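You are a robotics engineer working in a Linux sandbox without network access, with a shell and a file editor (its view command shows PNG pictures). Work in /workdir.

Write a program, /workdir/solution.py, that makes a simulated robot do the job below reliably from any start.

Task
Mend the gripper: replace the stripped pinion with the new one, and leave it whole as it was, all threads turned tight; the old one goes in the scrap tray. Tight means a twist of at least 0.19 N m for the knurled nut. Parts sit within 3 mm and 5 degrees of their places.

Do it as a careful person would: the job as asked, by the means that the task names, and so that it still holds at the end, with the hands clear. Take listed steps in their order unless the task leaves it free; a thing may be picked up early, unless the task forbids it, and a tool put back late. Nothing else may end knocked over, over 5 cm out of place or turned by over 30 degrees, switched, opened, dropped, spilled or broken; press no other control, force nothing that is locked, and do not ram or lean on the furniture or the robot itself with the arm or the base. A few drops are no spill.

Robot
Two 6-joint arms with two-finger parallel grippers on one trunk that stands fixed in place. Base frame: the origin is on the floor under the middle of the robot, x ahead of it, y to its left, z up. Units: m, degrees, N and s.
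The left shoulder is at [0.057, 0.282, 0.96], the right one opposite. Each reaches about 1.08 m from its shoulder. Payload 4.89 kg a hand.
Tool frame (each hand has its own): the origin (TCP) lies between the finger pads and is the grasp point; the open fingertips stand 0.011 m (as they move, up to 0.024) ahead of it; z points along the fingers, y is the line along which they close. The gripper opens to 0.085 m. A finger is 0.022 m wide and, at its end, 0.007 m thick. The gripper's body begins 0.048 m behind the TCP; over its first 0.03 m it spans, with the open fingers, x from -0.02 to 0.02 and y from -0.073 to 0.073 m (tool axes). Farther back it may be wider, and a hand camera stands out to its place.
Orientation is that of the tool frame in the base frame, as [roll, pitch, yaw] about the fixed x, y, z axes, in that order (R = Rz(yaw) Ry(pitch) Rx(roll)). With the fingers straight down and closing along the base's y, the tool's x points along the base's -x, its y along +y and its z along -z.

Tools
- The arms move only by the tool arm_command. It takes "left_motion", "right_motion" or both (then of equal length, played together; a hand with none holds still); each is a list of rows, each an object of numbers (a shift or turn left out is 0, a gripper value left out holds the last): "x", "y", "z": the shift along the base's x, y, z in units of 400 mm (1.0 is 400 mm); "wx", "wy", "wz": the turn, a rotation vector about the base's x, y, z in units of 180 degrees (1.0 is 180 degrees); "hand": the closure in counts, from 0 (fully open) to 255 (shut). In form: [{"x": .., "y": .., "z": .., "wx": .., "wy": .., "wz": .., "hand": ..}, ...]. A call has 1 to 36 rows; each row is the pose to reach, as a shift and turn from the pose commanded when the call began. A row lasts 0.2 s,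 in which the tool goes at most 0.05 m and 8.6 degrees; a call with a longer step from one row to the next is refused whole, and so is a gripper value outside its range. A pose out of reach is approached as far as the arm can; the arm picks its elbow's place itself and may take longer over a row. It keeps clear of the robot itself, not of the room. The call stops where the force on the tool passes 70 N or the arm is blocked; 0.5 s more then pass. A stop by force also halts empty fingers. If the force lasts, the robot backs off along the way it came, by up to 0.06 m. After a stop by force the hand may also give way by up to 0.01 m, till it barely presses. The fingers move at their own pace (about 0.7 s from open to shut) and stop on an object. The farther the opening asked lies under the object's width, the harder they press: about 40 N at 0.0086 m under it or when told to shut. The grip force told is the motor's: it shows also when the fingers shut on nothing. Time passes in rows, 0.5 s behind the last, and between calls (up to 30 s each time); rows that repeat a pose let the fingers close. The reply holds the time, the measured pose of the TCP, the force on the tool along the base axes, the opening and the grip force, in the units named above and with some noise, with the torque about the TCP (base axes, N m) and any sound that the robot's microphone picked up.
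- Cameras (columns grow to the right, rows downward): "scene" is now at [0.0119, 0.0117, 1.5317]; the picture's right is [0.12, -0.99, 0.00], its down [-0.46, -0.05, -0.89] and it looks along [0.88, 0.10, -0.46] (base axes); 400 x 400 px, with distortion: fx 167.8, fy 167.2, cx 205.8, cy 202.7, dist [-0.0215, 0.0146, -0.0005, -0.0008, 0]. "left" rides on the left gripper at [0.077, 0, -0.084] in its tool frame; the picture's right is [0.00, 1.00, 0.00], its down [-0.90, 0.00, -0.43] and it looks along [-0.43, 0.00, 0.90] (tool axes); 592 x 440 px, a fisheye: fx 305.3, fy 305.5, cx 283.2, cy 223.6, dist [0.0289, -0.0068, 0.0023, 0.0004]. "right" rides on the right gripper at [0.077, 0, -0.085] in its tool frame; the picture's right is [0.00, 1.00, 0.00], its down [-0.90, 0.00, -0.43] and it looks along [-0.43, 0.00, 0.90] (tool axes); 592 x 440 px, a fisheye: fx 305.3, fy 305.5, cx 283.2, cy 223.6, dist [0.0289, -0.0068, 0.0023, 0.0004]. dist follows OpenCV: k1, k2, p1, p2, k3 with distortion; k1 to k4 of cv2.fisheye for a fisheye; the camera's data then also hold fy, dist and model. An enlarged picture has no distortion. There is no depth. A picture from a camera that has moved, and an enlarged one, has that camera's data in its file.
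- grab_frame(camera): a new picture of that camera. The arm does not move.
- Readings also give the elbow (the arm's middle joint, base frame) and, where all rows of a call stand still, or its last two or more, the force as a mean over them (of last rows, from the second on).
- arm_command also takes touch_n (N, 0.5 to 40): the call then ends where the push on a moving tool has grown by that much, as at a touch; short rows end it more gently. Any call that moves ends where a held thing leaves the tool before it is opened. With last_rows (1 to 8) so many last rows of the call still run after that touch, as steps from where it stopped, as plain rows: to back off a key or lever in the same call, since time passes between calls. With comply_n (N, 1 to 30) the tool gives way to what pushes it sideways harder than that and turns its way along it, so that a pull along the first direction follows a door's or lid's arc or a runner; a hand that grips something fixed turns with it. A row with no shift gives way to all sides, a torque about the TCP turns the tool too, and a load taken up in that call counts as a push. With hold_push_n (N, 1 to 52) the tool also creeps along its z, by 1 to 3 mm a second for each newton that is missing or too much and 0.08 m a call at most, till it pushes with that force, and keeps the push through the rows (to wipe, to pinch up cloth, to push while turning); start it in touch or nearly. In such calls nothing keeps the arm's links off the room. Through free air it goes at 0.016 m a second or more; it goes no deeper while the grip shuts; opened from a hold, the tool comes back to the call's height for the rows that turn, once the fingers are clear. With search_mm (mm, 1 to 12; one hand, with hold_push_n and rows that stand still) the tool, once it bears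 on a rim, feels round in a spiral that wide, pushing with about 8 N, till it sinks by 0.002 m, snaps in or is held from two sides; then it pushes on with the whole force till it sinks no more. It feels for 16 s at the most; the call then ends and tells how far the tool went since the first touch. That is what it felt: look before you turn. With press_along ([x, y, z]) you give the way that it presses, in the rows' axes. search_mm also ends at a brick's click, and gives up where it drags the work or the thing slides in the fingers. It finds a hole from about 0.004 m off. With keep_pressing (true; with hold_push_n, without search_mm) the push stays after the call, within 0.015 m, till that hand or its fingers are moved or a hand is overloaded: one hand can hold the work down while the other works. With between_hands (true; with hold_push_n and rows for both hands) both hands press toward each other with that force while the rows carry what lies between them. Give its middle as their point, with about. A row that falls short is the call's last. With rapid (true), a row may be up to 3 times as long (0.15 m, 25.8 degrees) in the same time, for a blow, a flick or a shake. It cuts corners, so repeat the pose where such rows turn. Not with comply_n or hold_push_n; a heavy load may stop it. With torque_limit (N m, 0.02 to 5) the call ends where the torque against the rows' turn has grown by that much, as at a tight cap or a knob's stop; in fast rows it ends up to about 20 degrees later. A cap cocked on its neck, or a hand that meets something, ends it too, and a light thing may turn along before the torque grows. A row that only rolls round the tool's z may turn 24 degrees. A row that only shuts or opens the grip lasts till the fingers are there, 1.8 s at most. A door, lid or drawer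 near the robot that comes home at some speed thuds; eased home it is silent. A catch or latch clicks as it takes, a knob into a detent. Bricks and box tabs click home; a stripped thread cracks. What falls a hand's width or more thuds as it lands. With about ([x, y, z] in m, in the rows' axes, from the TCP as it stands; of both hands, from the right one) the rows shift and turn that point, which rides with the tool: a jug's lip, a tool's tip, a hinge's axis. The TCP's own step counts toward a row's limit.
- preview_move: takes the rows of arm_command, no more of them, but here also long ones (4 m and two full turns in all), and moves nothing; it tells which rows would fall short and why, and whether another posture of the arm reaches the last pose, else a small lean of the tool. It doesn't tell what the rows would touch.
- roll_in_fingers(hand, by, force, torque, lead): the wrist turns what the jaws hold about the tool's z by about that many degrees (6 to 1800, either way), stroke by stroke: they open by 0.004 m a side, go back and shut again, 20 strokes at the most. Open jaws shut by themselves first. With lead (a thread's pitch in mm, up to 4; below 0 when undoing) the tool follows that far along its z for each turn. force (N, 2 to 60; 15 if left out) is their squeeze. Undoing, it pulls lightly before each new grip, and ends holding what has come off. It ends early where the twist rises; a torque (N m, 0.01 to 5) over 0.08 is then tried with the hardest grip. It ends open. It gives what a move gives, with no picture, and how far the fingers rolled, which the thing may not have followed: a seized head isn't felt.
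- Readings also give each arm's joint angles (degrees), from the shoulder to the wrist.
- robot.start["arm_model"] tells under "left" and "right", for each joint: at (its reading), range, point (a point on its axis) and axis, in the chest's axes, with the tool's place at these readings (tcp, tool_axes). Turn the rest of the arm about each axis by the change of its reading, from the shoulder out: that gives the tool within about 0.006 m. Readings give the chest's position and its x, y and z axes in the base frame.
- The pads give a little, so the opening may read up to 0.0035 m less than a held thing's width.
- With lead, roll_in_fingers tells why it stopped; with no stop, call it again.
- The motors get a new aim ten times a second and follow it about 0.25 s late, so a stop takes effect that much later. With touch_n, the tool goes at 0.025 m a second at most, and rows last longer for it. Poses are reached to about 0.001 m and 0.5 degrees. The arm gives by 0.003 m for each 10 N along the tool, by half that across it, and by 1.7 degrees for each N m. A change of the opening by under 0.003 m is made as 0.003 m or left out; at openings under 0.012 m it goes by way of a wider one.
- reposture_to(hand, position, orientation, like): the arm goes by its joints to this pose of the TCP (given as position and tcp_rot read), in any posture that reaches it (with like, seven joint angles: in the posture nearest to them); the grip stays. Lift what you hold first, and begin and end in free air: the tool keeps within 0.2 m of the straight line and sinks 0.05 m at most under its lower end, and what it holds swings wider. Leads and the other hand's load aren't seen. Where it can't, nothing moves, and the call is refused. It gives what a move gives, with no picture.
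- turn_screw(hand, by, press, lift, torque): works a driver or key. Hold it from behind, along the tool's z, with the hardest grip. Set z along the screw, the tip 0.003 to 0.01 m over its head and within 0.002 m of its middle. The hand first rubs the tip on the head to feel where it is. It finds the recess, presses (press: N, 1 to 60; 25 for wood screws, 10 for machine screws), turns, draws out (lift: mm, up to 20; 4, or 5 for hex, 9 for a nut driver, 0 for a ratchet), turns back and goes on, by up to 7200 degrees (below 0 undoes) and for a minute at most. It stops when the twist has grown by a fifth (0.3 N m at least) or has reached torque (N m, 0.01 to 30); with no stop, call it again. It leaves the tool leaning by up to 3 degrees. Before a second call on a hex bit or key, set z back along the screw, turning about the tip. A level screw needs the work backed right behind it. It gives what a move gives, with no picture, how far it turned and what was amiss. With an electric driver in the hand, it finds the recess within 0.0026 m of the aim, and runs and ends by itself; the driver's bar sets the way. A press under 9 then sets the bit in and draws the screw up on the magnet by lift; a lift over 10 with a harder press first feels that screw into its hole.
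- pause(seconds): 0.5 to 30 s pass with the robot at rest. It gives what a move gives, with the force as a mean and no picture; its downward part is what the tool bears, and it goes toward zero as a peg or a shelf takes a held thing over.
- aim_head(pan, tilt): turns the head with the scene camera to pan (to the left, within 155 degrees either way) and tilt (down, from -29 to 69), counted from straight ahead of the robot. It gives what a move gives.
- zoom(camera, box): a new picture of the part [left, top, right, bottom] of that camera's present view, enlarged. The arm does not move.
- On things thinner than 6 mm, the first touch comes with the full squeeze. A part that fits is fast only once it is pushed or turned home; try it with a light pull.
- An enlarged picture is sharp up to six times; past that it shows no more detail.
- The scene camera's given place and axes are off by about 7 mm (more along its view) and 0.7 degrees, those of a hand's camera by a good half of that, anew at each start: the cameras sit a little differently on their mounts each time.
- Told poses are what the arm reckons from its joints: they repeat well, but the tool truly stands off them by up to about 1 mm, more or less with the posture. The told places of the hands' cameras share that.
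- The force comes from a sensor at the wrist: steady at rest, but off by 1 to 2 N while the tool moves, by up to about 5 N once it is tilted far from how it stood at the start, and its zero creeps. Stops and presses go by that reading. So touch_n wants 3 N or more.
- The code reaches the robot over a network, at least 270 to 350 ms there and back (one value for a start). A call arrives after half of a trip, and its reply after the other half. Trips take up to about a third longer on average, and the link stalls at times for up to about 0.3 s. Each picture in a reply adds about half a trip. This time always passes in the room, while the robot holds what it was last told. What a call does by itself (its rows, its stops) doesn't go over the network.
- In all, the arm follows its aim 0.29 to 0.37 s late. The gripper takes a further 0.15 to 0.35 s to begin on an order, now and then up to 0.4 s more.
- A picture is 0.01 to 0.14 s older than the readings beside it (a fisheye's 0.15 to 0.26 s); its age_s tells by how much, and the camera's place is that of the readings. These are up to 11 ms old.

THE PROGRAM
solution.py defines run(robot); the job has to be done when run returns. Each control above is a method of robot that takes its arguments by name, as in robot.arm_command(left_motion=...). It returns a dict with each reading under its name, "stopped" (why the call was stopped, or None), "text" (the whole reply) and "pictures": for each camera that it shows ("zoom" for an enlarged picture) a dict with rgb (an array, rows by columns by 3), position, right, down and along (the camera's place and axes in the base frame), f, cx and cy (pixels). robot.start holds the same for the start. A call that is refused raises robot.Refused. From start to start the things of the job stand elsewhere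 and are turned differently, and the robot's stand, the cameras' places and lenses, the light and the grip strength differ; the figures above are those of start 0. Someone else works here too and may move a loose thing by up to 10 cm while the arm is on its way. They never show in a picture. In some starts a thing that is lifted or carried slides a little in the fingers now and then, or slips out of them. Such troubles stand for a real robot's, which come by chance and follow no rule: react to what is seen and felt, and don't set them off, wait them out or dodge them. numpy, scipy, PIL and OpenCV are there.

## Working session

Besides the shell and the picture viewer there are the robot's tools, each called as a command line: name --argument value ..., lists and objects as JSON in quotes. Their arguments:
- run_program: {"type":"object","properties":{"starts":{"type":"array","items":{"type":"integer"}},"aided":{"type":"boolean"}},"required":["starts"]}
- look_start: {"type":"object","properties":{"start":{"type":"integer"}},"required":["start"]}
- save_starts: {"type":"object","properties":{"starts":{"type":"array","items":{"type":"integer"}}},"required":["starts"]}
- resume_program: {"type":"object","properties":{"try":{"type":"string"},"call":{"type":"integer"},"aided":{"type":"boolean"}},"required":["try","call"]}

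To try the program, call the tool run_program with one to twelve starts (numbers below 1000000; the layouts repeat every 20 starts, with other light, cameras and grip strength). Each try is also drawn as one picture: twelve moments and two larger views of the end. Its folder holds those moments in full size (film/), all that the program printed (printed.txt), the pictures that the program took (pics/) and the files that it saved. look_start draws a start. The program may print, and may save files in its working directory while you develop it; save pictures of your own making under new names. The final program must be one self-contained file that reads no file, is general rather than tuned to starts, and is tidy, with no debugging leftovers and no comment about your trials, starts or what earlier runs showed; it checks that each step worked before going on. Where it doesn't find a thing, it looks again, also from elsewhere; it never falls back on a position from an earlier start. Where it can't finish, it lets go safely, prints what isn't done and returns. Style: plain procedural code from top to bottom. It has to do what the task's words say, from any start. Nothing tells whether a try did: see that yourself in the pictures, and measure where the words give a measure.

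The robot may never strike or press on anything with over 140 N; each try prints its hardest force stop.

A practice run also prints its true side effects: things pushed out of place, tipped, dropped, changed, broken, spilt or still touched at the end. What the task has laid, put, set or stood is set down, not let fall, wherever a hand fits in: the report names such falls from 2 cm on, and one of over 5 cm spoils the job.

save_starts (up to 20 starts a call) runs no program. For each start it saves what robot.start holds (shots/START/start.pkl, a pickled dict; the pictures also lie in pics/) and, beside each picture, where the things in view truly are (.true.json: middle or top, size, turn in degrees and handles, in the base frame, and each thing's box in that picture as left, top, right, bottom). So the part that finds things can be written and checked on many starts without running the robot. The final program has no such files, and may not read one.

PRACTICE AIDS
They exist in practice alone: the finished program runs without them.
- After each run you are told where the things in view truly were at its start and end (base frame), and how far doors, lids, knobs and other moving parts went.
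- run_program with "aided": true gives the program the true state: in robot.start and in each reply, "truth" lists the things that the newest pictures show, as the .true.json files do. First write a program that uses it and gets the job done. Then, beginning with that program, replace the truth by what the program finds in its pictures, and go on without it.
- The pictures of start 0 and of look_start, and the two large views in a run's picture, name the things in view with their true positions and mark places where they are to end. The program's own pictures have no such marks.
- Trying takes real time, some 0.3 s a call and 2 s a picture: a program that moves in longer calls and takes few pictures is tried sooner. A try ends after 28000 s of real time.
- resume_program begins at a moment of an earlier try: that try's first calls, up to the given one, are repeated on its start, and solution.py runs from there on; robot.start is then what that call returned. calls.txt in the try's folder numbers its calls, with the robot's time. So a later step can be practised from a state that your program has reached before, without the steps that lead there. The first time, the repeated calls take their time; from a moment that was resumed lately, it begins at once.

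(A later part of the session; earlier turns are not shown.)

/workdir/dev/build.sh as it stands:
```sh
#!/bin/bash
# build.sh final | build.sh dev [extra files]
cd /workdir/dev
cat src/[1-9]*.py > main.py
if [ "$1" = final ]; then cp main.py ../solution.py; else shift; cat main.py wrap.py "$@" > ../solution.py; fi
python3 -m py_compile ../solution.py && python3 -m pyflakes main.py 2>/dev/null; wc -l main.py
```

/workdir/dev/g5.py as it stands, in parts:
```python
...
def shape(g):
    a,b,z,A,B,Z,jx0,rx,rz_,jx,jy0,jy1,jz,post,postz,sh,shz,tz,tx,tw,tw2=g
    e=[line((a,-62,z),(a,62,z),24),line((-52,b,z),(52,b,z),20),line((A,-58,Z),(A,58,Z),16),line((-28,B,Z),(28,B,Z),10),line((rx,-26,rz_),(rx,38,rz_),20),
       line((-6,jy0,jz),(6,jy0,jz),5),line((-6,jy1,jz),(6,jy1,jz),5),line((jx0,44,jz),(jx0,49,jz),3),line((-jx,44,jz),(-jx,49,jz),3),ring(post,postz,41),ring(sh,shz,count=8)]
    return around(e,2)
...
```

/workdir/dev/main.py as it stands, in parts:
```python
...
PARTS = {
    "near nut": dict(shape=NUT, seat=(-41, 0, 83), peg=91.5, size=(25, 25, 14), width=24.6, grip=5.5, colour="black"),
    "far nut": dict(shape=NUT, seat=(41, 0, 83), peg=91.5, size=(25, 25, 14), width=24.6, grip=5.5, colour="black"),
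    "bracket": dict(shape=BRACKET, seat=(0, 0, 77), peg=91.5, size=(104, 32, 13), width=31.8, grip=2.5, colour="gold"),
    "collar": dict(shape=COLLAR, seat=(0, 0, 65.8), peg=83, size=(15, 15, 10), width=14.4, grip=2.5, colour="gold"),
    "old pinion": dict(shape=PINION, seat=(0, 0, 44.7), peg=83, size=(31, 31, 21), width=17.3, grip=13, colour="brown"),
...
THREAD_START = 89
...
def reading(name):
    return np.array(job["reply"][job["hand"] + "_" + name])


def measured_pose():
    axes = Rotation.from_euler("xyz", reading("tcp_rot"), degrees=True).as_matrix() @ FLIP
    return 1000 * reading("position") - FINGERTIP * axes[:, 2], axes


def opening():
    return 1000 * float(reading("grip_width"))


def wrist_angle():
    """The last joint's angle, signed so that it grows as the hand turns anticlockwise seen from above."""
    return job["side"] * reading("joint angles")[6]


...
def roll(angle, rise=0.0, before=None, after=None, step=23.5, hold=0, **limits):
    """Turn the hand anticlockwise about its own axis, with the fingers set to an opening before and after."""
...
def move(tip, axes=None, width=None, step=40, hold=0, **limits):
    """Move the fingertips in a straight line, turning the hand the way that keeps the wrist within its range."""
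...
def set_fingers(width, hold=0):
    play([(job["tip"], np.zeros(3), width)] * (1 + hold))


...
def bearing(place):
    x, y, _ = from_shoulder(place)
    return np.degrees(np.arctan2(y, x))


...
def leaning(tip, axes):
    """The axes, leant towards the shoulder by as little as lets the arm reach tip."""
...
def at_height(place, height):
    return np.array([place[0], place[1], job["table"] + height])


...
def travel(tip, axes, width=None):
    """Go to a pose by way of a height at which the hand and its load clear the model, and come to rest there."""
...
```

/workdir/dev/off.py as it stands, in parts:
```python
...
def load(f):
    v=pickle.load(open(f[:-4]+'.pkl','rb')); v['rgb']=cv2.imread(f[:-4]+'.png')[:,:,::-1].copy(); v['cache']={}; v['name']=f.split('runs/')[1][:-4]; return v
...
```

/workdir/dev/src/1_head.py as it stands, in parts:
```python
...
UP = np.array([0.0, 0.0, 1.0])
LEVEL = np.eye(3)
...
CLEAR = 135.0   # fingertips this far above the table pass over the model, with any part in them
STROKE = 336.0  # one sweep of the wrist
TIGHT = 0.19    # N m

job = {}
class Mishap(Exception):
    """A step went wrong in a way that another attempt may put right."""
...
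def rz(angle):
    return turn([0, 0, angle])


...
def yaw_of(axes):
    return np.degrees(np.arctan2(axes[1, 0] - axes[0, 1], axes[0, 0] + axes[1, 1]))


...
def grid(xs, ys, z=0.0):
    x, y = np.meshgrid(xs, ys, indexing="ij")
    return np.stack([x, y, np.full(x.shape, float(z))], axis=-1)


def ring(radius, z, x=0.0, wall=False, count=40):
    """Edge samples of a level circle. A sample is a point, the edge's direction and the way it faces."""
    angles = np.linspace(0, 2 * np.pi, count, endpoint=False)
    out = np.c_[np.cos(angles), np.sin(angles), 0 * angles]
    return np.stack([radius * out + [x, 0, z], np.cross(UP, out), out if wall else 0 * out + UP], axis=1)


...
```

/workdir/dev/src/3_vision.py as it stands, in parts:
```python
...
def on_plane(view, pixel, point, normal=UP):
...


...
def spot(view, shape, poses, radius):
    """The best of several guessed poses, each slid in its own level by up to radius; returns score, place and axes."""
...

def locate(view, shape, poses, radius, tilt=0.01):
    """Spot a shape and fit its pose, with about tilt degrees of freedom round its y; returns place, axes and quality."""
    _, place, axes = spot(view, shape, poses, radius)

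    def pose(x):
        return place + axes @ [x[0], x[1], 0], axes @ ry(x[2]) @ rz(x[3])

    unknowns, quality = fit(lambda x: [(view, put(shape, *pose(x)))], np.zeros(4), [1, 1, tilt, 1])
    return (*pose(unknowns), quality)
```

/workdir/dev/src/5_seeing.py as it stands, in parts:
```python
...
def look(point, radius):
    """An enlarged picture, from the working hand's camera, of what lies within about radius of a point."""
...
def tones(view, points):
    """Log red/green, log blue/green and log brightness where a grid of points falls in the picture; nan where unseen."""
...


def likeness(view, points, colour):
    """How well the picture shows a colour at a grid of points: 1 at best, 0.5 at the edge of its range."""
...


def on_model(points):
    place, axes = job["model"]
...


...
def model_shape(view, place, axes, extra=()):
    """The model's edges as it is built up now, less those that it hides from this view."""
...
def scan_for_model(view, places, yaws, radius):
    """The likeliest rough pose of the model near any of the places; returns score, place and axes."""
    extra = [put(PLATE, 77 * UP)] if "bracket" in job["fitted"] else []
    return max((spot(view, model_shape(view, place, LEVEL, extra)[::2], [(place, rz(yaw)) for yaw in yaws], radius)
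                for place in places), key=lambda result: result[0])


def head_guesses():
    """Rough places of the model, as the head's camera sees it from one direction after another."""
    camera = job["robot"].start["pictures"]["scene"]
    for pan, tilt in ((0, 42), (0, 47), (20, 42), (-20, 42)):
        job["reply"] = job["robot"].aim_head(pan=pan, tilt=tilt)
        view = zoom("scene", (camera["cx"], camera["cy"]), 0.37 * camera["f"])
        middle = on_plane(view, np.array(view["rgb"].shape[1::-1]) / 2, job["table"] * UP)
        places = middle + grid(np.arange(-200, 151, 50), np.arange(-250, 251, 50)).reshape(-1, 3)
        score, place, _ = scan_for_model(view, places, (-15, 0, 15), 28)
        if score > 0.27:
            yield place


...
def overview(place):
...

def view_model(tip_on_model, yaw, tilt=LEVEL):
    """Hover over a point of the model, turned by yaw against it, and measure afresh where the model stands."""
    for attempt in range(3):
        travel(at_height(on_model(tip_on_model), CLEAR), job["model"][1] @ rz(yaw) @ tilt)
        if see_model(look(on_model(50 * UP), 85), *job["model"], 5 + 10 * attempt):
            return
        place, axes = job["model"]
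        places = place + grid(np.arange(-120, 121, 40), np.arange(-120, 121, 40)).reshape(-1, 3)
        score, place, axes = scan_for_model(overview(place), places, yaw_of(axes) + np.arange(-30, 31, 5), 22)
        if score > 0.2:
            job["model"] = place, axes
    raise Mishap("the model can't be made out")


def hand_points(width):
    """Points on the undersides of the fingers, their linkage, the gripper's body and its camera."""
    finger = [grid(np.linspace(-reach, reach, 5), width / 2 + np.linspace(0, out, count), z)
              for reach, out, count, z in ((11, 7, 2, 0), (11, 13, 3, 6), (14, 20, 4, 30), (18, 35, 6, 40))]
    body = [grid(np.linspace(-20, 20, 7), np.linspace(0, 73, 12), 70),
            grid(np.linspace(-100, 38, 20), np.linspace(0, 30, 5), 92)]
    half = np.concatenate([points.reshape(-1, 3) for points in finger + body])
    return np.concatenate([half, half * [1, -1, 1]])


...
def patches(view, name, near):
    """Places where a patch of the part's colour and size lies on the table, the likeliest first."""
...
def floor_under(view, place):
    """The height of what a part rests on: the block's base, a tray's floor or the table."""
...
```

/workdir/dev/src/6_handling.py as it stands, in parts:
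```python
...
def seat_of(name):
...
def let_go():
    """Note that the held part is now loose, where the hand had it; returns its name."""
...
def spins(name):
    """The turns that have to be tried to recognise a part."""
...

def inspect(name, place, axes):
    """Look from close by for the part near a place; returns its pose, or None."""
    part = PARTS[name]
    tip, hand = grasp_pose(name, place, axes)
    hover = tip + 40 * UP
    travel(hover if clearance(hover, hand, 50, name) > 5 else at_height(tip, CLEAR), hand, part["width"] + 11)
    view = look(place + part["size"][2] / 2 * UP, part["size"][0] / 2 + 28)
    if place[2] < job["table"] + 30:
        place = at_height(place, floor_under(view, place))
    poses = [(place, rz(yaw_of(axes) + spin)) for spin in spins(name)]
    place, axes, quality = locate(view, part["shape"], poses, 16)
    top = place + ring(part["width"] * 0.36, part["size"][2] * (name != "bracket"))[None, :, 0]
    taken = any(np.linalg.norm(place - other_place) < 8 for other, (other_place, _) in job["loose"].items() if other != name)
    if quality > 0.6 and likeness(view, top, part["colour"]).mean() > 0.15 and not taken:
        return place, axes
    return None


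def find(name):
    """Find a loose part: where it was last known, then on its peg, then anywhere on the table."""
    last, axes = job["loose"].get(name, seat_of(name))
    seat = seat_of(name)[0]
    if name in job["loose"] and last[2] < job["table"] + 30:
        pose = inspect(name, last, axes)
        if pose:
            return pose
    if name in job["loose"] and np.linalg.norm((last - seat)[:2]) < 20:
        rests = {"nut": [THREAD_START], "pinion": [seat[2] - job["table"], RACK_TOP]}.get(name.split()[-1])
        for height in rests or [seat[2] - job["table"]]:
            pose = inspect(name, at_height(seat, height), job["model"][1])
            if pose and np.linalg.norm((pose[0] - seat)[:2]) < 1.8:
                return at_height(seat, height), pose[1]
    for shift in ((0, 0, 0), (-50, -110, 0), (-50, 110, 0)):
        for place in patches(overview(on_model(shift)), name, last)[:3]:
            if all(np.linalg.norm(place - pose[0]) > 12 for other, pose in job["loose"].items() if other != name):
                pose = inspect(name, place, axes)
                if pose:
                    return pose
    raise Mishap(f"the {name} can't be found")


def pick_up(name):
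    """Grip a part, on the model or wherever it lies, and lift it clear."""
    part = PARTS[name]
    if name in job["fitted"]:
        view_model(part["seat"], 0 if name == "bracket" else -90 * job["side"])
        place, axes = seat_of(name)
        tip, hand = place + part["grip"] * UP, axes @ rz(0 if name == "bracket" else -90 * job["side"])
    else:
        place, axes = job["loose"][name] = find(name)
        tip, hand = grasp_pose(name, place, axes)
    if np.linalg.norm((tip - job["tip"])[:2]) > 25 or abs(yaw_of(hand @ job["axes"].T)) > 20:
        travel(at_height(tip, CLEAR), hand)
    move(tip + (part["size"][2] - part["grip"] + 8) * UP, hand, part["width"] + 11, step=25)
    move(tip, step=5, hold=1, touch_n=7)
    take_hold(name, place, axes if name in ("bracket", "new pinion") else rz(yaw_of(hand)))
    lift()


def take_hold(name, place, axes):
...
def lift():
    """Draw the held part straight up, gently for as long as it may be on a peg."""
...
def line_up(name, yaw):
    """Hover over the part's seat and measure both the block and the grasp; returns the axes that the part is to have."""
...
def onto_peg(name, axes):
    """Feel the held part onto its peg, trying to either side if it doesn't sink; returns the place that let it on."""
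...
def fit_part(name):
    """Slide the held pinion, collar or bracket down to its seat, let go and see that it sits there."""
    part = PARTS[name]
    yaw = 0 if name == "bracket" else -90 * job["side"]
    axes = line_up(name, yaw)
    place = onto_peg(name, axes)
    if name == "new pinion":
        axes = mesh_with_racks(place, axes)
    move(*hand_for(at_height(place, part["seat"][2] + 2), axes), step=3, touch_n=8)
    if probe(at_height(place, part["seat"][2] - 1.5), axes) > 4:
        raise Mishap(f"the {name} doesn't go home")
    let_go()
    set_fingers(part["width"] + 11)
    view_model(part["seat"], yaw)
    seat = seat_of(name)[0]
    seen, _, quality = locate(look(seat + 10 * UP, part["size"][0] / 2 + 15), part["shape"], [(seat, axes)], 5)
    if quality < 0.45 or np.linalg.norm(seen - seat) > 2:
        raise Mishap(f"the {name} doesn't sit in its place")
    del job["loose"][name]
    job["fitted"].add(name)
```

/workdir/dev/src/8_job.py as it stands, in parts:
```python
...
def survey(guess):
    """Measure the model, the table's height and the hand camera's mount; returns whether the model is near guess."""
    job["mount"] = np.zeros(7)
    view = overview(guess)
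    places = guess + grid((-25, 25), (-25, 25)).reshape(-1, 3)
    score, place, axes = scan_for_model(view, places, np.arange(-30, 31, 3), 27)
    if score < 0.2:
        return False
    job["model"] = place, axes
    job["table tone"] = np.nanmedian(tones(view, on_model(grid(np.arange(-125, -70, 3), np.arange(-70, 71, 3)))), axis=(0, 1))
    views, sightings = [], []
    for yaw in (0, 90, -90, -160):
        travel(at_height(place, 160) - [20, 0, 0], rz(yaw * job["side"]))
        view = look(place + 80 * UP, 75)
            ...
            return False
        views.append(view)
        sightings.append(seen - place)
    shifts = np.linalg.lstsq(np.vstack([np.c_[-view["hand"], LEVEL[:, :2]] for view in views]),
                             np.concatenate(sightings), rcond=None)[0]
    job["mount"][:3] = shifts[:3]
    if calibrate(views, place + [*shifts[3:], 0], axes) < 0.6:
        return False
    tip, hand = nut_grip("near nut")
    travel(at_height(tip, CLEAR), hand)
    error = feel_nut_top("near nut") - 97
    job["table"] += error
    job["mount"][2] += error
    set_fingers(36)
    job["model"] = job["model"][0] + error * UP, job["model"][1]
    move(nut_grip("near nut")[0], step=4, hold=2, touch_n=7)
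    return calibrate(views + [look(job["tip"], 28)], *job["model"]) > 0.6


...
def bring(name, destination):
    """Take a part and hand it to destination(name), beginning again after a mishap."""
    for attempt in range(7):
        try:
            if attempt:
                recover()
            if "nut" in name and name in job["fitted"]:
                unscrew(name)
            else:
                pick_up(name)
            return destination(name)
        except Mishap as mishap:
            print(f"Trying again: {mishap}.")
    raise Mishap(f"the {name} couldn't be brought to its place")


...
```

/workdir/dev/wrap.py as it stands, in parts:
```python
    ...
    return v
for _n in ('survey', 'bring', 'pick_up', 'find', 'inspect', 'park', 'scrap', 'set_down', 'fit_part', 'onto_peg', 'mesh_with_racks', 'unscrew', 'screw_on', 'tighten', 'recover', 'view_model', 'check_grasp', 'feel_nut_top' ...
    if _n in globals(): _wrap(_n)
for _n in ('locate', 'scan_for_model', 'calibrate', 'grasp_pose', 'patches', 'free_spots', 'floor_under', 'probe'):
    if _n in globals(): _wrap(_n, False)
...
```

```bash
cd /workdir/dev/src && cat > 7_nuts.py <<'EOF'

# ---------------------------------------------------------------- the knurled nuts

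def nut_yaw(name):
    return bearing(seat_of(name)[0]) - yaw_of(job["model"][1])


def nut_grip(name, height, yaw=None):
    """The hand's pose with its axis through a nut and its fingertips at a height; it leans only if it has to."""
    stud = seat_of(name)[0]
    hand = leaning(at_height(stud, 103), job["model"][1] @ rz(nut_yaw(name) if yaw is None else yaw))
    dip = 19 * np.hypot(*hand[:2, 2])
    return at_height(stud, 95) + (height + dip - 95) * hand[:, 2], hand


def feel_nut_top(name):
    """Press lightly on the nut's top with nearly shut fingers; returns how much higher it is than a seated nut's."""
    top = at_height(seat_of(name)[0], 97.6)
    hand = nut_grip(name, 97)[1]
    move(top + 14 * UP, hand, 14, step=20)
    move(top - 14 * UP, step=1.5, touch_n=4)
    move(job["tip"] - 2 * UP, hold=2)
    height = measured_pose()[0][2] - 7 * np.hypot(*hand[:2, 2]) - top[2]
    move(job["tip"] + 7 * UP)
    return height


def grip_deep(name, yaw):
    """Take the whole knurl in the hardest grip, which the bracket's flanges allow only near one heading of the hand."""
    move(*nut_grip(name, 93, yaw), 32, step=20)
    move(*nut_grip(name, 86.5, yaw), step=3, hold=1, touch_n=7)
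    zero = reading("torque")[2]
    set_fingers(0, hold=1)
    if abs(opening() - PARTS[name]["width"]) > 2:
        job["fitted"].discard(name)
        job["loose"][name] = seat_of(name)
        raise Mishap(f"the fingers missed the {name}")
    return zero


def sweep(name, way, height, limit):
    """One stroke of the wrist with a light grip, upwards (1) or downwards (-1); returns whether it ended early."""
    tip = nut_grip(name, height)[0]
    if np.linalg.norm(np.cross(tip - job["tip"], job["axes"][:, 2])) > 0.3 or job["tip"][2] < job["table"] + 90:
        move(tip, width=32)
    roll(-way * STROKE / 2 - wrist_angle(), rise=(tip - job["tip"]) @ job["axes"][:, 2])
    bite = 1.0 * (way < 0 and height > 93)
    if roll(way * STROKE, rise=way * STROKE / 360 - bite, before=22 - way / 2, after=32, torque_limit=limit):
        set_fingers(32)
        return True
    return False


def unscrew(name):
    """Break a nut loose, undo it with strokes of the wrist and lift it off its stud."""
    view_model(PARTS[name]["seat"], 0)
    move(*nut_grip(name, 106, -ARC), 32, step=20)
    for _ in range(2):
        grip_deep(name, -ARC)
        roll(2 * ARC, step=4, after=32)
    for stroke in range(11):
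        if sweep(name, 1, 91.5 + min(stroke, 1), 0.3) or stroke < 6:
            continue
        tip, hand = nut_grip(name, THREAD_START + PARTS[name]["grip"])
        move(tip, hand)
        set_fingers(0, hold=2)
        slack = reading("mean force")[2]
        move(tip + 2.5 * UP, hold=2)
        pull = slack - reading("mean force")[2]
        move(tip)
        if pull < 2.5:
            take_hold(name, at_height(seat_of(name)[0], THREAD_START), rz(yaw_of(hand)))
            return lift()
        set_fingers(32)
    raise Mishap(f"the {name} doesn't come off")


def tighten(name):
    """Turn the nut on in small steps with the hardest grip; returns the twist that it bears."""
    for arc in range(4):
        zero = grip_deep(name, ARC)
        twists = [0.0, 0.0]
        while len(twists) < 8 and np.mean(twists[-3:]) < TIGHT + 0.1:
            roll(-ARC / 3, hold=2)
            twists.append(reading("torque")[2] - zero)
        set_fingers(32)
        twist = np.mean(twists[-3:])
        if twist > TIGHT + 0.1 or arc and twist < 0.08:
            break
    return twist


def screw_on(name):
    """Set the held nut on its stud, run it down with a light grip, tighten it and feel that it is down."""
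    onto_peg(name, line_up(name, nut_yaw(name)))
    let_go()
    set_fingers(32)
    del job["loose"][name]
    job["fitted"].add(name)
    move(*nut_grip(name, 94))
    for stroke in range(12):
        snug = sweep(name, -1, 94 if stroke < 2 else 92, 0.08 if stroke > 4 else 0.15)
        if (snug and stroke > 4 or stroke > 7) and tighten(name) > TIGHT + 0.03:
            move(job["tip"] + 20 * UP)
            if feel_nut_top(name) > 1.5:
                raise Mishap(f"the {name} has bound above its seat")
            job["tight"].add(name)
            return
    raise Mishap(f"the {name} doesn't come tight")

EOF
python3 - <<'EOF'
import re
def sub(f,a,b):
    s=open(f).read(); assert a in s,(f,a); open(f,'w').write(s.replace(a,b))
sub('1_head.py','TIGHT = 0.19','ARC = 12.0      # how far a deep grip on a nut can turn either way between the flanges\nTIGHT = 0.19')
sub('3_vision.py','radius, tilt=0.01)','radius, tilt=0.0001)')
sub('5_seeing.py','(14, 20, 4, 30)','(14, 15, 4, 30)')
sub('5_seeing.py','''    """The likeliest rough pose of the model near any of the places; returns score, place and axes."""''','''    """The likeliest rough poses of the model near some places, the best first, each as score, place and axes."""''')
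sub('5_seeing.py','''    return max((spot(view, model_shape(view, place, LEVEL, extra)[::2], [(place, rz(yaw)) for yaw in yaws], radius)
                for place in places), key=lambda result: result[0])''','''    results = [spot(view, model_shape(view, place, LEVEL, extra)[::2], [(place, rz(yaw)) for yaw in yaws], radius)
               for place in places]
    return sorted(results, key=lambda result: -result[0])''')
sub('5_seeing.py','''        score, place, _ = scan_for_model(view, places, (-15, 0, 15), 28)
        if score > 0.27:
            yield place
''','''        for score, place, axes in scan_for_model(view, places, (-15, 0, 15), 28):
            red, blue, _ = tones(view, place + grid((-10, 0, 10), (-8, 0, 8), 83) @ axes.T).mean((0, 1))
            if score > 0.2 and red > 0.1 and blue < -0.5:
                yield place
                break
''')
sub('5_seeing.py','np.arange(-30, 31, 5), 22)','np.arange(-30, 31, 5), 22)[0]')
sub('8_job.py','np.arange(-30, 31, 3), 27)','np.arange(-30, 31, 3), 27)[0]')
sub('8_job.py','''    tip, hand = nut_grip("near nut")
    travel(at_height(tip, CLEAR), hand)
    error = feel_nut_top("near nut") - 97
''','''    travel(*nut_grip("near nut", CLEAR))
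    error = feel_nut_top("near nut")
''')
sub('8_job.py','move(nut_grip("near nut")[0], step=4','move(*nut_grip("near nut", 92), step=4')
sub('8_job.py','''            if "nut" in name and name in job["fitted"]:
                unscrew(name)
''','''            if name not in job["fitted"]:
                find(name)
            if name in job["fitted"] and destination is fit_part:
                return
            if name in job["fitted"] and "nut" in name:
                unscrew(name)
''')
s=open('6_handling.py').read()
a=s.index('def find(name):'); b=s.index('def pick_up(name):')
s=s[:a]+'''def seat_yaw(name):
    """The hand's heading against the model at which it fits between the posts and the jaws."""
    return -90 * job["side"] if name == "collar" or "pinion" in name else 0


def seen_on_peg(name):
    """Look from above whether the part is on its peg, and note it as fitted or as loose there if it is."""
    part = PARTS[name]
    job["loose"].pop(name, None)
    job["fitted"].add(name)
    view_model(part["seat"], seat_yaw(name))
    job["fitted"].discard(name)
    seat, axes = job["loose"][name] = seat_of(name)
    view = look(seat + 12 * UP, part["size"][0] / 2 + 18)
    turns = spins(name) if "pinion" in name else (-1, 0, 1)
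    poses = [(seat + height * UP, axes @ rz(spin)) for height in np.arange(0, 14, 1.5) for spin in turns]
    place, axes, quality = locate(view, part["shape"], poses, 1.2)
    if quality < 0.5 or not has_colour(view, name, place):
        return False
    job["loose"][name] = np.r_[seat[:2], place[2]], axes
    if place[2] < seat[2] + 4 or "nut" in name:
        del job["loose"][name]
        job["fitted"].add(name)
    return True


def find(name):
    """Find a part that isn't known to be fitted: where it was last, on its peg, or anywhere on the table."""
    last, axes = job["loose"].get(name, (on_model((0, 0, 0)), LEVEL))
    if name in job["loose"] and last[2] < job["table"] + 30 and inspect(name, last, axes):
        return
    if last[2] > job["table"] + 30 and np.linalg.norm((last - seat_of(name)[0])[:2]) < 25 and seen_on_peg(name):
        return
    for shift in ((0, 0, 0), (-50, -110, 0), (-50, 110, 0)):
        for place in patches(overview(on_model(shift)), name, last)[:3]:
            if not taken(name, place) and inspect(name, place, axes):
                return
    raise Mishap(f"the {name} can't be found")


'''+s[b:]
a=s.index('    top = place + ring(part["width"] * 0.36'); b=s.index('def seat_yaw')
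s=s[:a]+'''    if quality < 0.6 or not has_colour(view, name, place) or taken(name, place):
        return False
    job["loose"][name] = place, axes
    return True


'''+s[b:]
s=s.replace('''def inspect(name, place, axes):
    """Look from close by for the part near a place; returns its pose, or None."""''','''def has_colour(view, name, place):
    top = place + ring(0.38 * PARTS[name]["width"], PARTS[name]["size"][2] * (name != "bracket"))[None, :, 0]
    return likeness(view, top, PARTS[name]["colour"]).mean() > 0.12


def taken(name, place):
    """Whether another part is known to lie at a place."""
    return any(np.linalg.norm((place - pose[0])[:2]) < 10 for other, pose in job["loose"].items() if other != name)


def inspect(name, place, axes):
    """Look from close by for the part near a place on the table, and note its pose if it is there."""''')
s=s.replace('''    if place[2] < job["table"] + 30:
        place = at_height(place, floor_under(view, place))
''','''    place = at_height(place, floor_under(view, place))
''')
s=s.replace('''        view_model(part["seat"], 0 if name == "bracket" else -90 * job["side"])
        place, axes = seat_of(name)
        tip, hand = place + part["grip"] * UP, axes @ rz(0 if name == "bracket" else -90 * job["side"])
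    else:
        place, axes = job["loose"][name] = find(name)
''','''        view_model(part["seat"], seat_yaw(name))
        place, axes = job["loose"][name] = seat_of(name)
        job["fitted"].discard(name)
        tip, hand = place + part["grip"] * UP, axes @ rz(seat_yaw(name))
    else:
        place, axes = job["loose"][name]
''')
a=s.index('    view_model(part["seat"], yaw)\n')
s=s[:a]+'''    if not (seen_on_peg(name) and name in job["fitted"]):
        raise Mishap(f"the {name} doesn't sit in its place")

'''
s=s.replace('''    yaw = 0 if name == "bracket" else -90 * job["side"]
    axes = line_up(name, yaw)''','''    axes = line_up(name, seat_yaw(name))''')
open('6_handling.py','w').write(s)
EOF
cd .. && sed -i "s/'view_model', 'check_grasp', 'feel_nut_top')/'view_model', 'check_grasp', 'feel_nut_top', 'seen_on_peg', 'grip_deep')/; s/'floor_under', 'probe')/'floor_under', 'probe', 'has_colour')/" wrap.py && ./build.sh dev && cat > t5.py <<'EOF'
from off import *
for f in sorted(glob.glob('../runs/012*/v*head_guesses.png')):
    v=load(f); job.update(v['job'])
    middle = on_plane(v, np.array(v["rgb"].shape[1::-1]) / 2, job["table"] * UP)
    places = middle + grid(np.arange(-200, 151, 50), np.arange(-250, 251, 50)).reshape(-1, 3)
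    out=[]
    for score,place,axes in scan_for_model(v, places, (-15, 0, 15), 28):
        t=tones(v, place + grid((-10, 0, 10), (-8, 0, 8), 83) @ axes.T).mean((0, 1))
        if t[0]>0.1 and t[1]<-0.5: out.append((round(float(score),2),np.round(place[:2]).tolist(),np.round(t,2).tolist()))
    print(v['name'],np.round(middle),out[:4])
EOF
python3 t5.py
```

```text
1067 main.py
012_start1/v001_head_guesses [865.   9. 740.] [(0.34, [773.0, 76.0], [0.35, -1.02, 4.59]), (0.34, [769.0, 76.0], [0.34, -0.96, 4.57]), (0.31, [773.0, 78.0], [0.35, -1.02, 4.58]), (0.27, [756.0, 76.0], [0.25, -0.6, 4.3])]
012_start1/v003_head_guesses [718.   8. 740.] [(0.35, [770.0, 76.0], [0.33, -0.94, 4.65]), (0.3, [775.0, 76.0], [0.34, -1.01, 4.66]), (0.29, [776.0, 78.0], [0.34, -1.0, 4.65]), (0.29, [759.0, 76.0], [0.26, -0.65, 4.44])]
012_start1/v005_head_guesses [807. 334. 740.] [(0.33, [763.0, 75.0], [0.33, -0.94, 4.65]), (0.32, [767.0, 76.0], [0.34, -1.01, 4.66]), (0.27, [752.0, 76.0], [0.26, -0.65, 4.42]), (0.15, [738.0, 455.0], [0.4, -0.6, 4.7])]
012_start14/v001_head_guesses [861.   6. 740.] [(0.35, [895.0, 57.0], [0.33, -0.81, 4.48]), (0.35, [895.0, 58.0], [0.33, -0.8, 4.46]), (0.22, [932.0, 57.0], [0.31, -0.79, 4.16])]
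012_start14/v003_head_guesses [712.   5. 740.] [(0.36, [899.0, 58.0], [0.32, -0.83, 4.6])]
012_start7/v001_head_guesses [860.   4. 740.] [(0.39, [842.0, -38.0], [0.39, -0.89, 4.53]), (0.35, [843.0, -38.0], [0.39, -0.9, 4.54]), (0.21, [878.0, -38.0], [0.36, -0.81, 4.15]), (0.15, [949.0, -170.0], [0.37, -0.7, 4.54])]
012_start7/v003_head_guesses [711.   4. 740.] [(0.39, [842.0, -37.0], [0.38, -0.9, 4.63]), (0.38, [842.0, -37.0], [0.38, -0.91, 4.63]), (0.14, [791.0, -38.0], [0.27, -0.52, 4.39])]
012_start7/v005_head_guesses [800. 327. 740.] [(0.14, [824.0, 436.0], [0.32, -1.05, 4.63]), (0.14, [815.0, 366.0], [0.42, -0.51, 4.54]), (0.14, [813.0, 366.0], [0.45, -0.55, 4.55])]
012_start7/v006_head_guesses [ 807. -320.  740.] [(0.38, [845.0, -42.0], [0.38, -0.89, 4.62]), (0.21, [882.0, -41.0], [0.35, -0.76, 4.22])]
```

```bash
cd /workdir; ls; ls dev dev/src; wc -l dev/src/*; cat dev/build.sh; cat dev/show.sh
```

```text
__pycache__
dev
pics
runs
shots
solution.py
start0
tab.py
dev:
base.py
build.sh
e1.py
e2.py
e3.py
e4.py
e5.py
e6.py
e7.py
e8.py
e9.py
g4.py
g5.py
g6.py
geo1.py
geo2.py
geo3.py
main.py
mont.py
mounts.pkl
mounts2.pkl
off.py
parts
show.sh
src
t1.py
t2.py
t3.py
t4.py
t5.py
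vis0.py
wrap.py

dev/src:
1_head.py
2_shapes.py
3_vision.py
4_motion.py
5_seeing.py
6_handling.py
7_nuts.py
8_job.py
   78 dev/src/1_head.py
   50 dev/src/2_shapes.py
  136 dev/src/3_vision.py
  133 dev/src/4_motion.py
  172 dev/src/5_seeing.py
  276 dev/src/6_handling.py
  110 dev/src/7_nuts.py
  112 dev/src/8_job.py
 1067 total
#!/bin/bash
# build.sh final | build.sh dev [extra files]
cd /workdir/dev
cat src/[1-9]*.py > main.py
if [ "$1" = final ]; then cp main.py ../solution.py; else shift; cat main.py wrap.py "$@" > ../solution.py; fi
python3 -m py_compile ../solution.py && python3 -m pyflakes main.py 2>/dev/null; wc -l main.py
#!/bin/bash
# show.sh dir from to [T]
awk -v a=$2 -v b=$3 '$1>=a && $1<=b' /workdir/runs/$1/log.txt | { if [ -z "$4" ]; then grep -v '   T '; else cat; fi; } | sed -E -e 's/< (locate|scan_for_model|calibrate|free_spots|patches|grasp_pose)\(.*\)(\{.*\})? = /< \1 = /' -e 's/, /,/g' -e 's/stopped in row/stop/' -e 's/ +/ /g' | cut -c1-${W:-150}
```

```bash
cd /workdir; cat dev/src/1_head.py dev/src/2_shapes.py dev/src/3_vision.py
```

```text
"""Mend the model gripper: take it apart, swap the stripped pinion for the spare and build it up again.

Lengths are in mm and angles in degrees. A pose is a place and a matrix whose columns are its axes.
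The hand's pose is that of the point between its fingertips, with z pointing back along the fingers.
A part's pose is that of the middle of its underside.
"""
import cv2
import numpy as np
from scipy.spatial.transform import Rotation

UP = np.array([0.0, 0.0, 1.0])
LEVEL = np.eye(3)
FLIP = np.diag([-1.0, 1.0, -1.0])
FINGERTIP = 23.6
CAMERA_PLACE = np.array([-77.0, 0.0, 108.1])
CAMERA_AXES = np.array([[0.0, 1.0, 0.0], [0.9026, 0.0, 0.4305], [0.4305, 0.0, -0.9026]])
TABLE = 740.0   # the table's usual height; it is measured by touch
CLEAR = 135.0   # fingertips this far above the table pass over the model, with any part in them
STROKE = 336.0  # one sweep of the wrist
ARC = 12.0      # how far a deep grip on a nut can turn either way between the flanges
TIGHT = 0.19    # N m

job = {}


class Mishap(Exception):
    """A step went wrong in a way that another attempt may put right."""


# ---------------------------------------------------------------- geometry

def turn(vector):
    return Rotation.from_rotvec(vector, degrees=True).as_matrix()


def rz(angle):
    return turn([0, 0, angle])


def ry(angle):
    return turn([0, angle, 0])


def yaw_of(axes):
    return np.degrees(np.arctan2(axes[1, 0] - axes[0, 1], axes[0, 0] + axes[1, 1]))


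def wrap(angle, period=360):
    return (angle + period / 2) % period - period / 2


def grid(xs, ys, z=0.0):
    x, y = np.meshgrid(xs, ys, indexing="ij")
    return np.stack([x, y, np.full(x.shape, float(z))], axis=-1)


def ring(radius, z, x=0.0, wall=False, count=40):
    """Edge samples of a level circle. A sample is a point, the edge's direction and the way it faces."""
    angles = np.linspace(0, 2 * np.pi, count, endpoint=False)
    out = np.c_[np.cos(angles), np.sin(angles), 0 * angles]
    return np.stack([radius * out + [x, 0, z], np.cross(UP, out), out if wall else 0 * out + UP], axis=1)


def line(start, end, count, facing=UP):
    way = np.subtract(end, start)
    share = (np.arange(count)[:, None] + 0.5) / count
    return np.stack([start + share * way, 0 * share + way / np.linalg.norm(way), 0 * share + facing], axis=1)


def put(edges, place, axes=LEVEL):
    moved = edges @ axes.T
    moved[:, 0] += place
    return moved


def around(pieces, times):
    return np.concatenate([put(piece, 0, rz(360 * k / times)) for k in range(times) for piece in pieces])


# ---------------------------------------------------------------- the model gripper's parts

NUT = np.concatenate([ring(12.25, 14), ring(12.16, 5.75, wall=True), ring(3.3, 13.8, count=16)])
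COLLAR = np.concatenate([ring(7.47, 9.85), ring(7.47, 0, wall=True), ring(4.0, 10.2, count=20)])
TEETH = around([line((12.2, s * 1.75, 9.8), (15.2, s * 1.2, 9.2), 3, (0.9, 0, 0.45)) for s in (-1, 1)]
               + [line((13, s * 1.72, 0.6), (15.4, s * 0.7, 0.6), 2, (1, 0, -0.2)) for s in (-1, 1)], 14)
PINION = np.concatenate([ring(8.95, 20.85), ring(4.0, 21, count=20), ring(9, 10, wall=True), TEETH])
PLATE = around([ring(3.8, 6, count=7), line((-24.5, 16, 13.1), (24.5, 16, 13.1), 16),
                line((-24.5, 13.55, 13.1), (24.5, 13.55, 13.1), 16), line((27, 16, 6), (52, 16, 6), 8),
                line((27, -16, 6), (52, -16, 6), 8), line((51.9, -16, 0.7), (51.9, 16, 0.7), 12, (1, 0, 0)),
                line((-52, 16, 0.7), (52, 16, 0.7), 30, (0, 1, 0))], 2)
BRACKET = np.concatenate([PLATE, around([ring(3.8, 6, 41, count=16), line((51.9, -16, 6), (51.9, 16, 6), 12)], 2)])
WHOLE = np.concatenate([put(PLATE, 77 * UP), around([put(NUT, (41, 0, 83))], 2)])
BLOCK = around([line((55.05, -62, 16.5), (55.05, 62, 16.5), 24), line((-52, 65.3, 16.5), (52, 65.3, 16.5), 20),
                line((30.3, -58, 51.3), (30.3, 58, 51.3), 16), line((-28, 61.8, 51.3), (28, 61.8, 51.3), 10),
                line((24.4, -26, 54.9), (24.4, 34, 54.9), 20), ring(2.95, 82, count=7)], 2)
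POSTS = around([ring(7.04, 77.1, 41)], 2)
JAW = np.concatenate([line((-7, y, 111.75), (6, y, 111.75), 10) for y in (43, 49.75)])

# Boxes that the block fills, each as its lowest and its highest corner; the other half is the same, turned round.
HALF_BLOCK = np.array([[(0, -65, 0), (55, 65, 17)], [(0, -62, 42), (30, 62, 52)], [(30, -12, 0), (52, 12, 24)],
                       [(34, -7, 0), (48, 7, 77)], [(38, -3, 77), (44, 3, 92)], [(-10, 39, 52), (8, 50, 112)]], float)
BLOCK_BOXES = np.concatenate([HALF_BLOCK, np.sort(HALF_BLOCK * [-1, -1, 1], axis=1)])

# seat: the part's place on the block. peg: the height at which it comes free. grip: the fingertips' height on it.
PARTS = {
    "near nut": dict(shape=NUT, seat=(-41, 0, 83), peg=91.5, size=(25, 25, 14), width=24.6, grip=5.5, colour="black"),
    "far nut": dict(shape=NUT, seat=(41, 0, 83), peg=91.5, size=(25, 25, 14), width=24.6, grip=5.5, colour="black"),
    "bracket": dict(shape=BRACKET, seat=(0, 0, 77), peg=91.5, size=(104, 32, 13), width=31.8, grip=2.5, colour="gold"),
    "collar": dict(shape=COLLAR, seat=(0, 0, 65.8), peg=83, size=(15, 15, 10), width=14.4, grip=2.5, colour="gold"),
    "old pinion": dict(shape=PINION, seat=(0, 0, 44.7), peg=83, size=(31, 31, 21), width=17.3, grip=13, colour="brown"),
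    "new pinion": dict(shape=PINION, seat=(0, 0, 44.7), peg=83, size=(31, 31, 21), width=17.3, grip=13, colour="ivory"),
}
PARKING = {"near nut": (-94, -45), "far nut": (-94, 5), "collar": (-94, 52), "bracket": (-75, 100),
           "old pinion": (-94, -45), "new pinion": (-94, -45)}
TOOTH = 360 / 14
RACK_TOP = 55
THREAD_START = 89

# Tones relative to the table's, as middle and spread of log red/green, log blue/green and log brightness.
COLOURS = {
    "table": ((0, 0, -0.15), (0.11, 0.13, 0.55)),
    "black": ((0.1, -0.03, -1.25), (0.2, 0.2, 0.45)),
    "gold": ((0.4, -1.15, -0.5), (0.25, 0.45, 0.8)),
    "brown": ((0.4, -0.55, -0.7), (0.18, 0.22, 0.7)),
    "ivory": ((0.11, -0.13, 0.15), (0.1, 0.11, 0.45)),
    "red": ((1.15, -0.2, -0.6), (0.45, 0.3, 0.8)),
    "green": ((-0.6, -0.55, -0.7), (0.35, 0.3, 0.8)),
}

# ---------------------------------------------------------------- pictures

def mounted(view, mount):
    """The view as seen by a hand camera that is shifted, turned and scaled by mount from its drawing."""
    return dict(view, eye=view["tip"] + view["hand"] @ (CAMERA_PLACE + mount[:3]),
                axes=turn(mount[3:6]) @ CAMERA_AXES @ view["hand"].T, f=view["told f"] * (1 + mount[6] / 100))


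def pixels(view, points):
    local = (points - view["eye"]) @ view["axes"].T
    return local[..., :2] / np.maximum(local[..., 2:], 1) * view["f"] + view["centre"]


def on_plane(view, pixel, point, normal=UP):
    way = np.append((pixel - view["centre"]) / view["f"], 1) @ view["axes"]
    return view["eye"] + way * ((point - view["eye"]) @ normal) / (way @ normal)


def sample(image, spots):
    return cv2.remap(image, spots.astype(np.float32), None, cv2.INTER_LINEAR)


def blurred(view):
    if "blurred" not in view["cache"]:
        view["cache"]["blurred"] = cv2.GaussianBlur(view["rgb"].astype(np.float32), (0, 0), 1.4)
    return view["cache"]["blurred"]


def grain(view, sigma):
    """Directions of the picture's edges as doubled-angle vectors, of length near 1 on any clear edge."""
    if sigma not in view["cache"]:
        image = blurred(view)
        gx, gy = cv2.Sobel(image, -1, 1, 0, scale=0.125), cv2.Sobel(image, -1, 0, 1, scale=0.125)
        field = np.dstack([(gx * gx - gy * gy).sum(2), 2 * (gx * gy).sum(2)])
        power = (gx * gx + gy * gy).sum(2)
        noise = 4 * np.median(power) + 0.5 + image.mean(2) / 30
        field /= (np.sqrt(power * cv2.dilate(power, np.ones((5, 5)))) + noise)[..., None]
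        view["cache"][sigma] = cv2.GaussianBlur(field, (0, 0), sigma)
    return view["cache"][sigma]


def behind_hand(view, points):
    """Which points the fingers, or the part that they hold, hide from the hand's camera."""
    x, y, z = ((points - view["tip"]) @ view["hand"]).T
    shrink = CAMERA_PLACE[2] / (CAMERA_PLACE[2] - np.minimum(z, 0))
    x, y = CAMERA_PLACE[0] + (x - CAMERA_PLACE[0]) * shrink, np.abs(y) * shrink
    fingers = (z < 0) & (x > -12) & (y > view["width"] / 2 - 0.5) & (y < view["width"] / 2 + 14 + np.clip(x, 0, 30))
    return fingers | (z < -20) & (x > -view["load"][0]) & (y < view["load"][1])


def trace(view, edges):
    """Where edge samples fall in a picture: pixels, normals, which of them can be seen, and pixels per mm."""
    spots, ahead = pixels(view, np.array([edges[:, 0], edges[:, 0] + 0.1 * edges[:, 1]]))
    normals = (ahead - spots) @ [[0, 1], [-1, 0]]
    normals /= np.linalg.norm(normals, axis=1, keepdims=True) + 1e-9
    sight = view["eye"] - edges[:, 0]
    distance = np.linalg.norm(sight, axis=1)
    inside = ((spots > 4) & (spots < np.array(view["rgb"].shape[1::-1]) - 5)).all(1)
    seen = inside & ((edges[:, 2] * sight).sum(1) > 0.15 * distance) & ~behind_hand(view, edges[:, 0])
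    return spots, normals, seen, view["f"] / np.median(distance)


def slide(view, edges, radius):
    """Slide a shape's outline over the picture; returns the best score and the shift in pixels."""
    spots, normals, seen, scale = trace(view, edges)
    if seen.sum() < 8:
        return -1.0, np.zeros(2)
    step = np.clip(radius / 16, 0.3, 1.2)
    steps = np.arange(-radius, radius + step / 2, step) * scale
    shifts = grid(steps, steps)[..., :2].reshape(-1, 2)
    field = sample(grain(view, max(round(0.6 * step * scale), 1)), shifts[:, None] + spots[seen])
    x, y = normals[seen].T
    scores = np.einsum("snk,nk->s", field, np.c_[x * x - y * y, 2 * x * y]) / seen.sum()
    return scores.max(), shifts[scores.argmax()]


def match(view, edges, reach):
    """The picture's edge across each sample: its pixel, the normal in mm per pixel, a weight, and the share that agree."""
    spots, normals, seen, scale = trace(view, edges)
    span = max(int(reach * scale), 3)
    steps = np.arange(-span - 2, span + 3)
    colours = sample(blurred(view), spots[:, None] + steps[:, None] * normals[:, None])
    before, after = colours[:, :-2], colours[:, 2:]
    strength = np.linalg.norm(after - before, axis=2) / np.sqrt((after + before).mean(2) / 50 + 0.4)
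    a, b, c = strength[:, :-2], strength[:, 1:-1], strength[:, 2:]
    merit = ((b >= a) & (b >= c)) * np.minimum(b, 8) * (1 - 0.7 * np.abs(steps[2:-2]) / span)
    best = np.arange(len(spots)), merit.argmax(1)
    offsets = (steps[2:-2] + np.clip(0.5 * (a - c) / np.minimum(a - 2 * b + c, -1e-6), -1, 1))[best]
    weights = seen * (merit[best] > 0) * np.clip((b[best] - 0.7) / 2, 0, 1)
    agree = ((weights > 0.2) & (np.abs(offsets) < max(0.25 * scale, 1.2))).sum() / max(seen.sum(), 20)
    return spots + offsets[:, None] * normals, normals / scale, weights, agree


def misses(pairs, found):
    return np.concatenate([((pixels(view, edges[:, 0]) - spots) * normals).sum(1)
                           for (view, edges), (spots, normals, _, _) in zip(pairs, found)])


def fit(scene, start, spread):
    """Robustly fit the unknowns of scene(unknowns) -> [(view, edges)]; returns them and the share of edges that agree."""
    unknowns, spread = np.array(start, float), np.array(spread, float)
    for reach in (1.2, 0.8, 0.5, 0.5):
        found = [match(view, edges, reach) for view, edges in scene(unknowns)]
        weights = np.concatenate([entry[2] for entry in found]) ** 2
        errors = misses(scene(unknowns), found)
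        slopes = np.array([misses(scene(unknowns + 0.01 * nudge), found) - errors for nudge in np.diag(spread)]) * 100
        step = np.zeros(len(spread))
        for _ in range(8):
            weighted = slopes * weights / ((reach / 4) ** 2 + (errors + step @ slopes) ** 2)
            step = -np.linalg.solve(weighted @ slopes.T + np.eye(len(spread)), weighted @ errors + (unknowns - start) / spread)
        unknowns = unknowns + step * spread
    return unknowns, np.mean([match(view, edges, 0.5)[3] for view, edges in scene(unknowns)])


def spot(view, shape, poses, radius):
    """The best of several guessed poses, each slid in its own level by up to radius; returns score, place and axes."""
    results = []
    for place, axes in poses:
        edges = put(shape, place, axes)
        score, shift = slide(view, edges, radius)
        middle = edges[:, 0].mean(0)
        results.append((score, place + on_plane(view, pixels(view, middle) + shift, middle, axes[:, 2]) - middle, axes))
    return max(results, key=lambda result: result[0])


def locate(view, shape, poses, radius, tilt=0.0001):
    """Spot a shape and fit its pose, with about tilt degrees of freedom round its y; returns place, axes and quality."""
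    _, place, axes = spot(view, shape, poses, radius)

    def pose(x):
        return place + axes @ [x[0], x[1], 0], axes @ ry(x[2]) @ rz(x[3])

    unknowns, quality = fit(lambda x: [(view, put(shape, *pose(x)))], np.zeros(4), [1, 1, tilt, 1])
    return (*pose(unknowns), quality)
```

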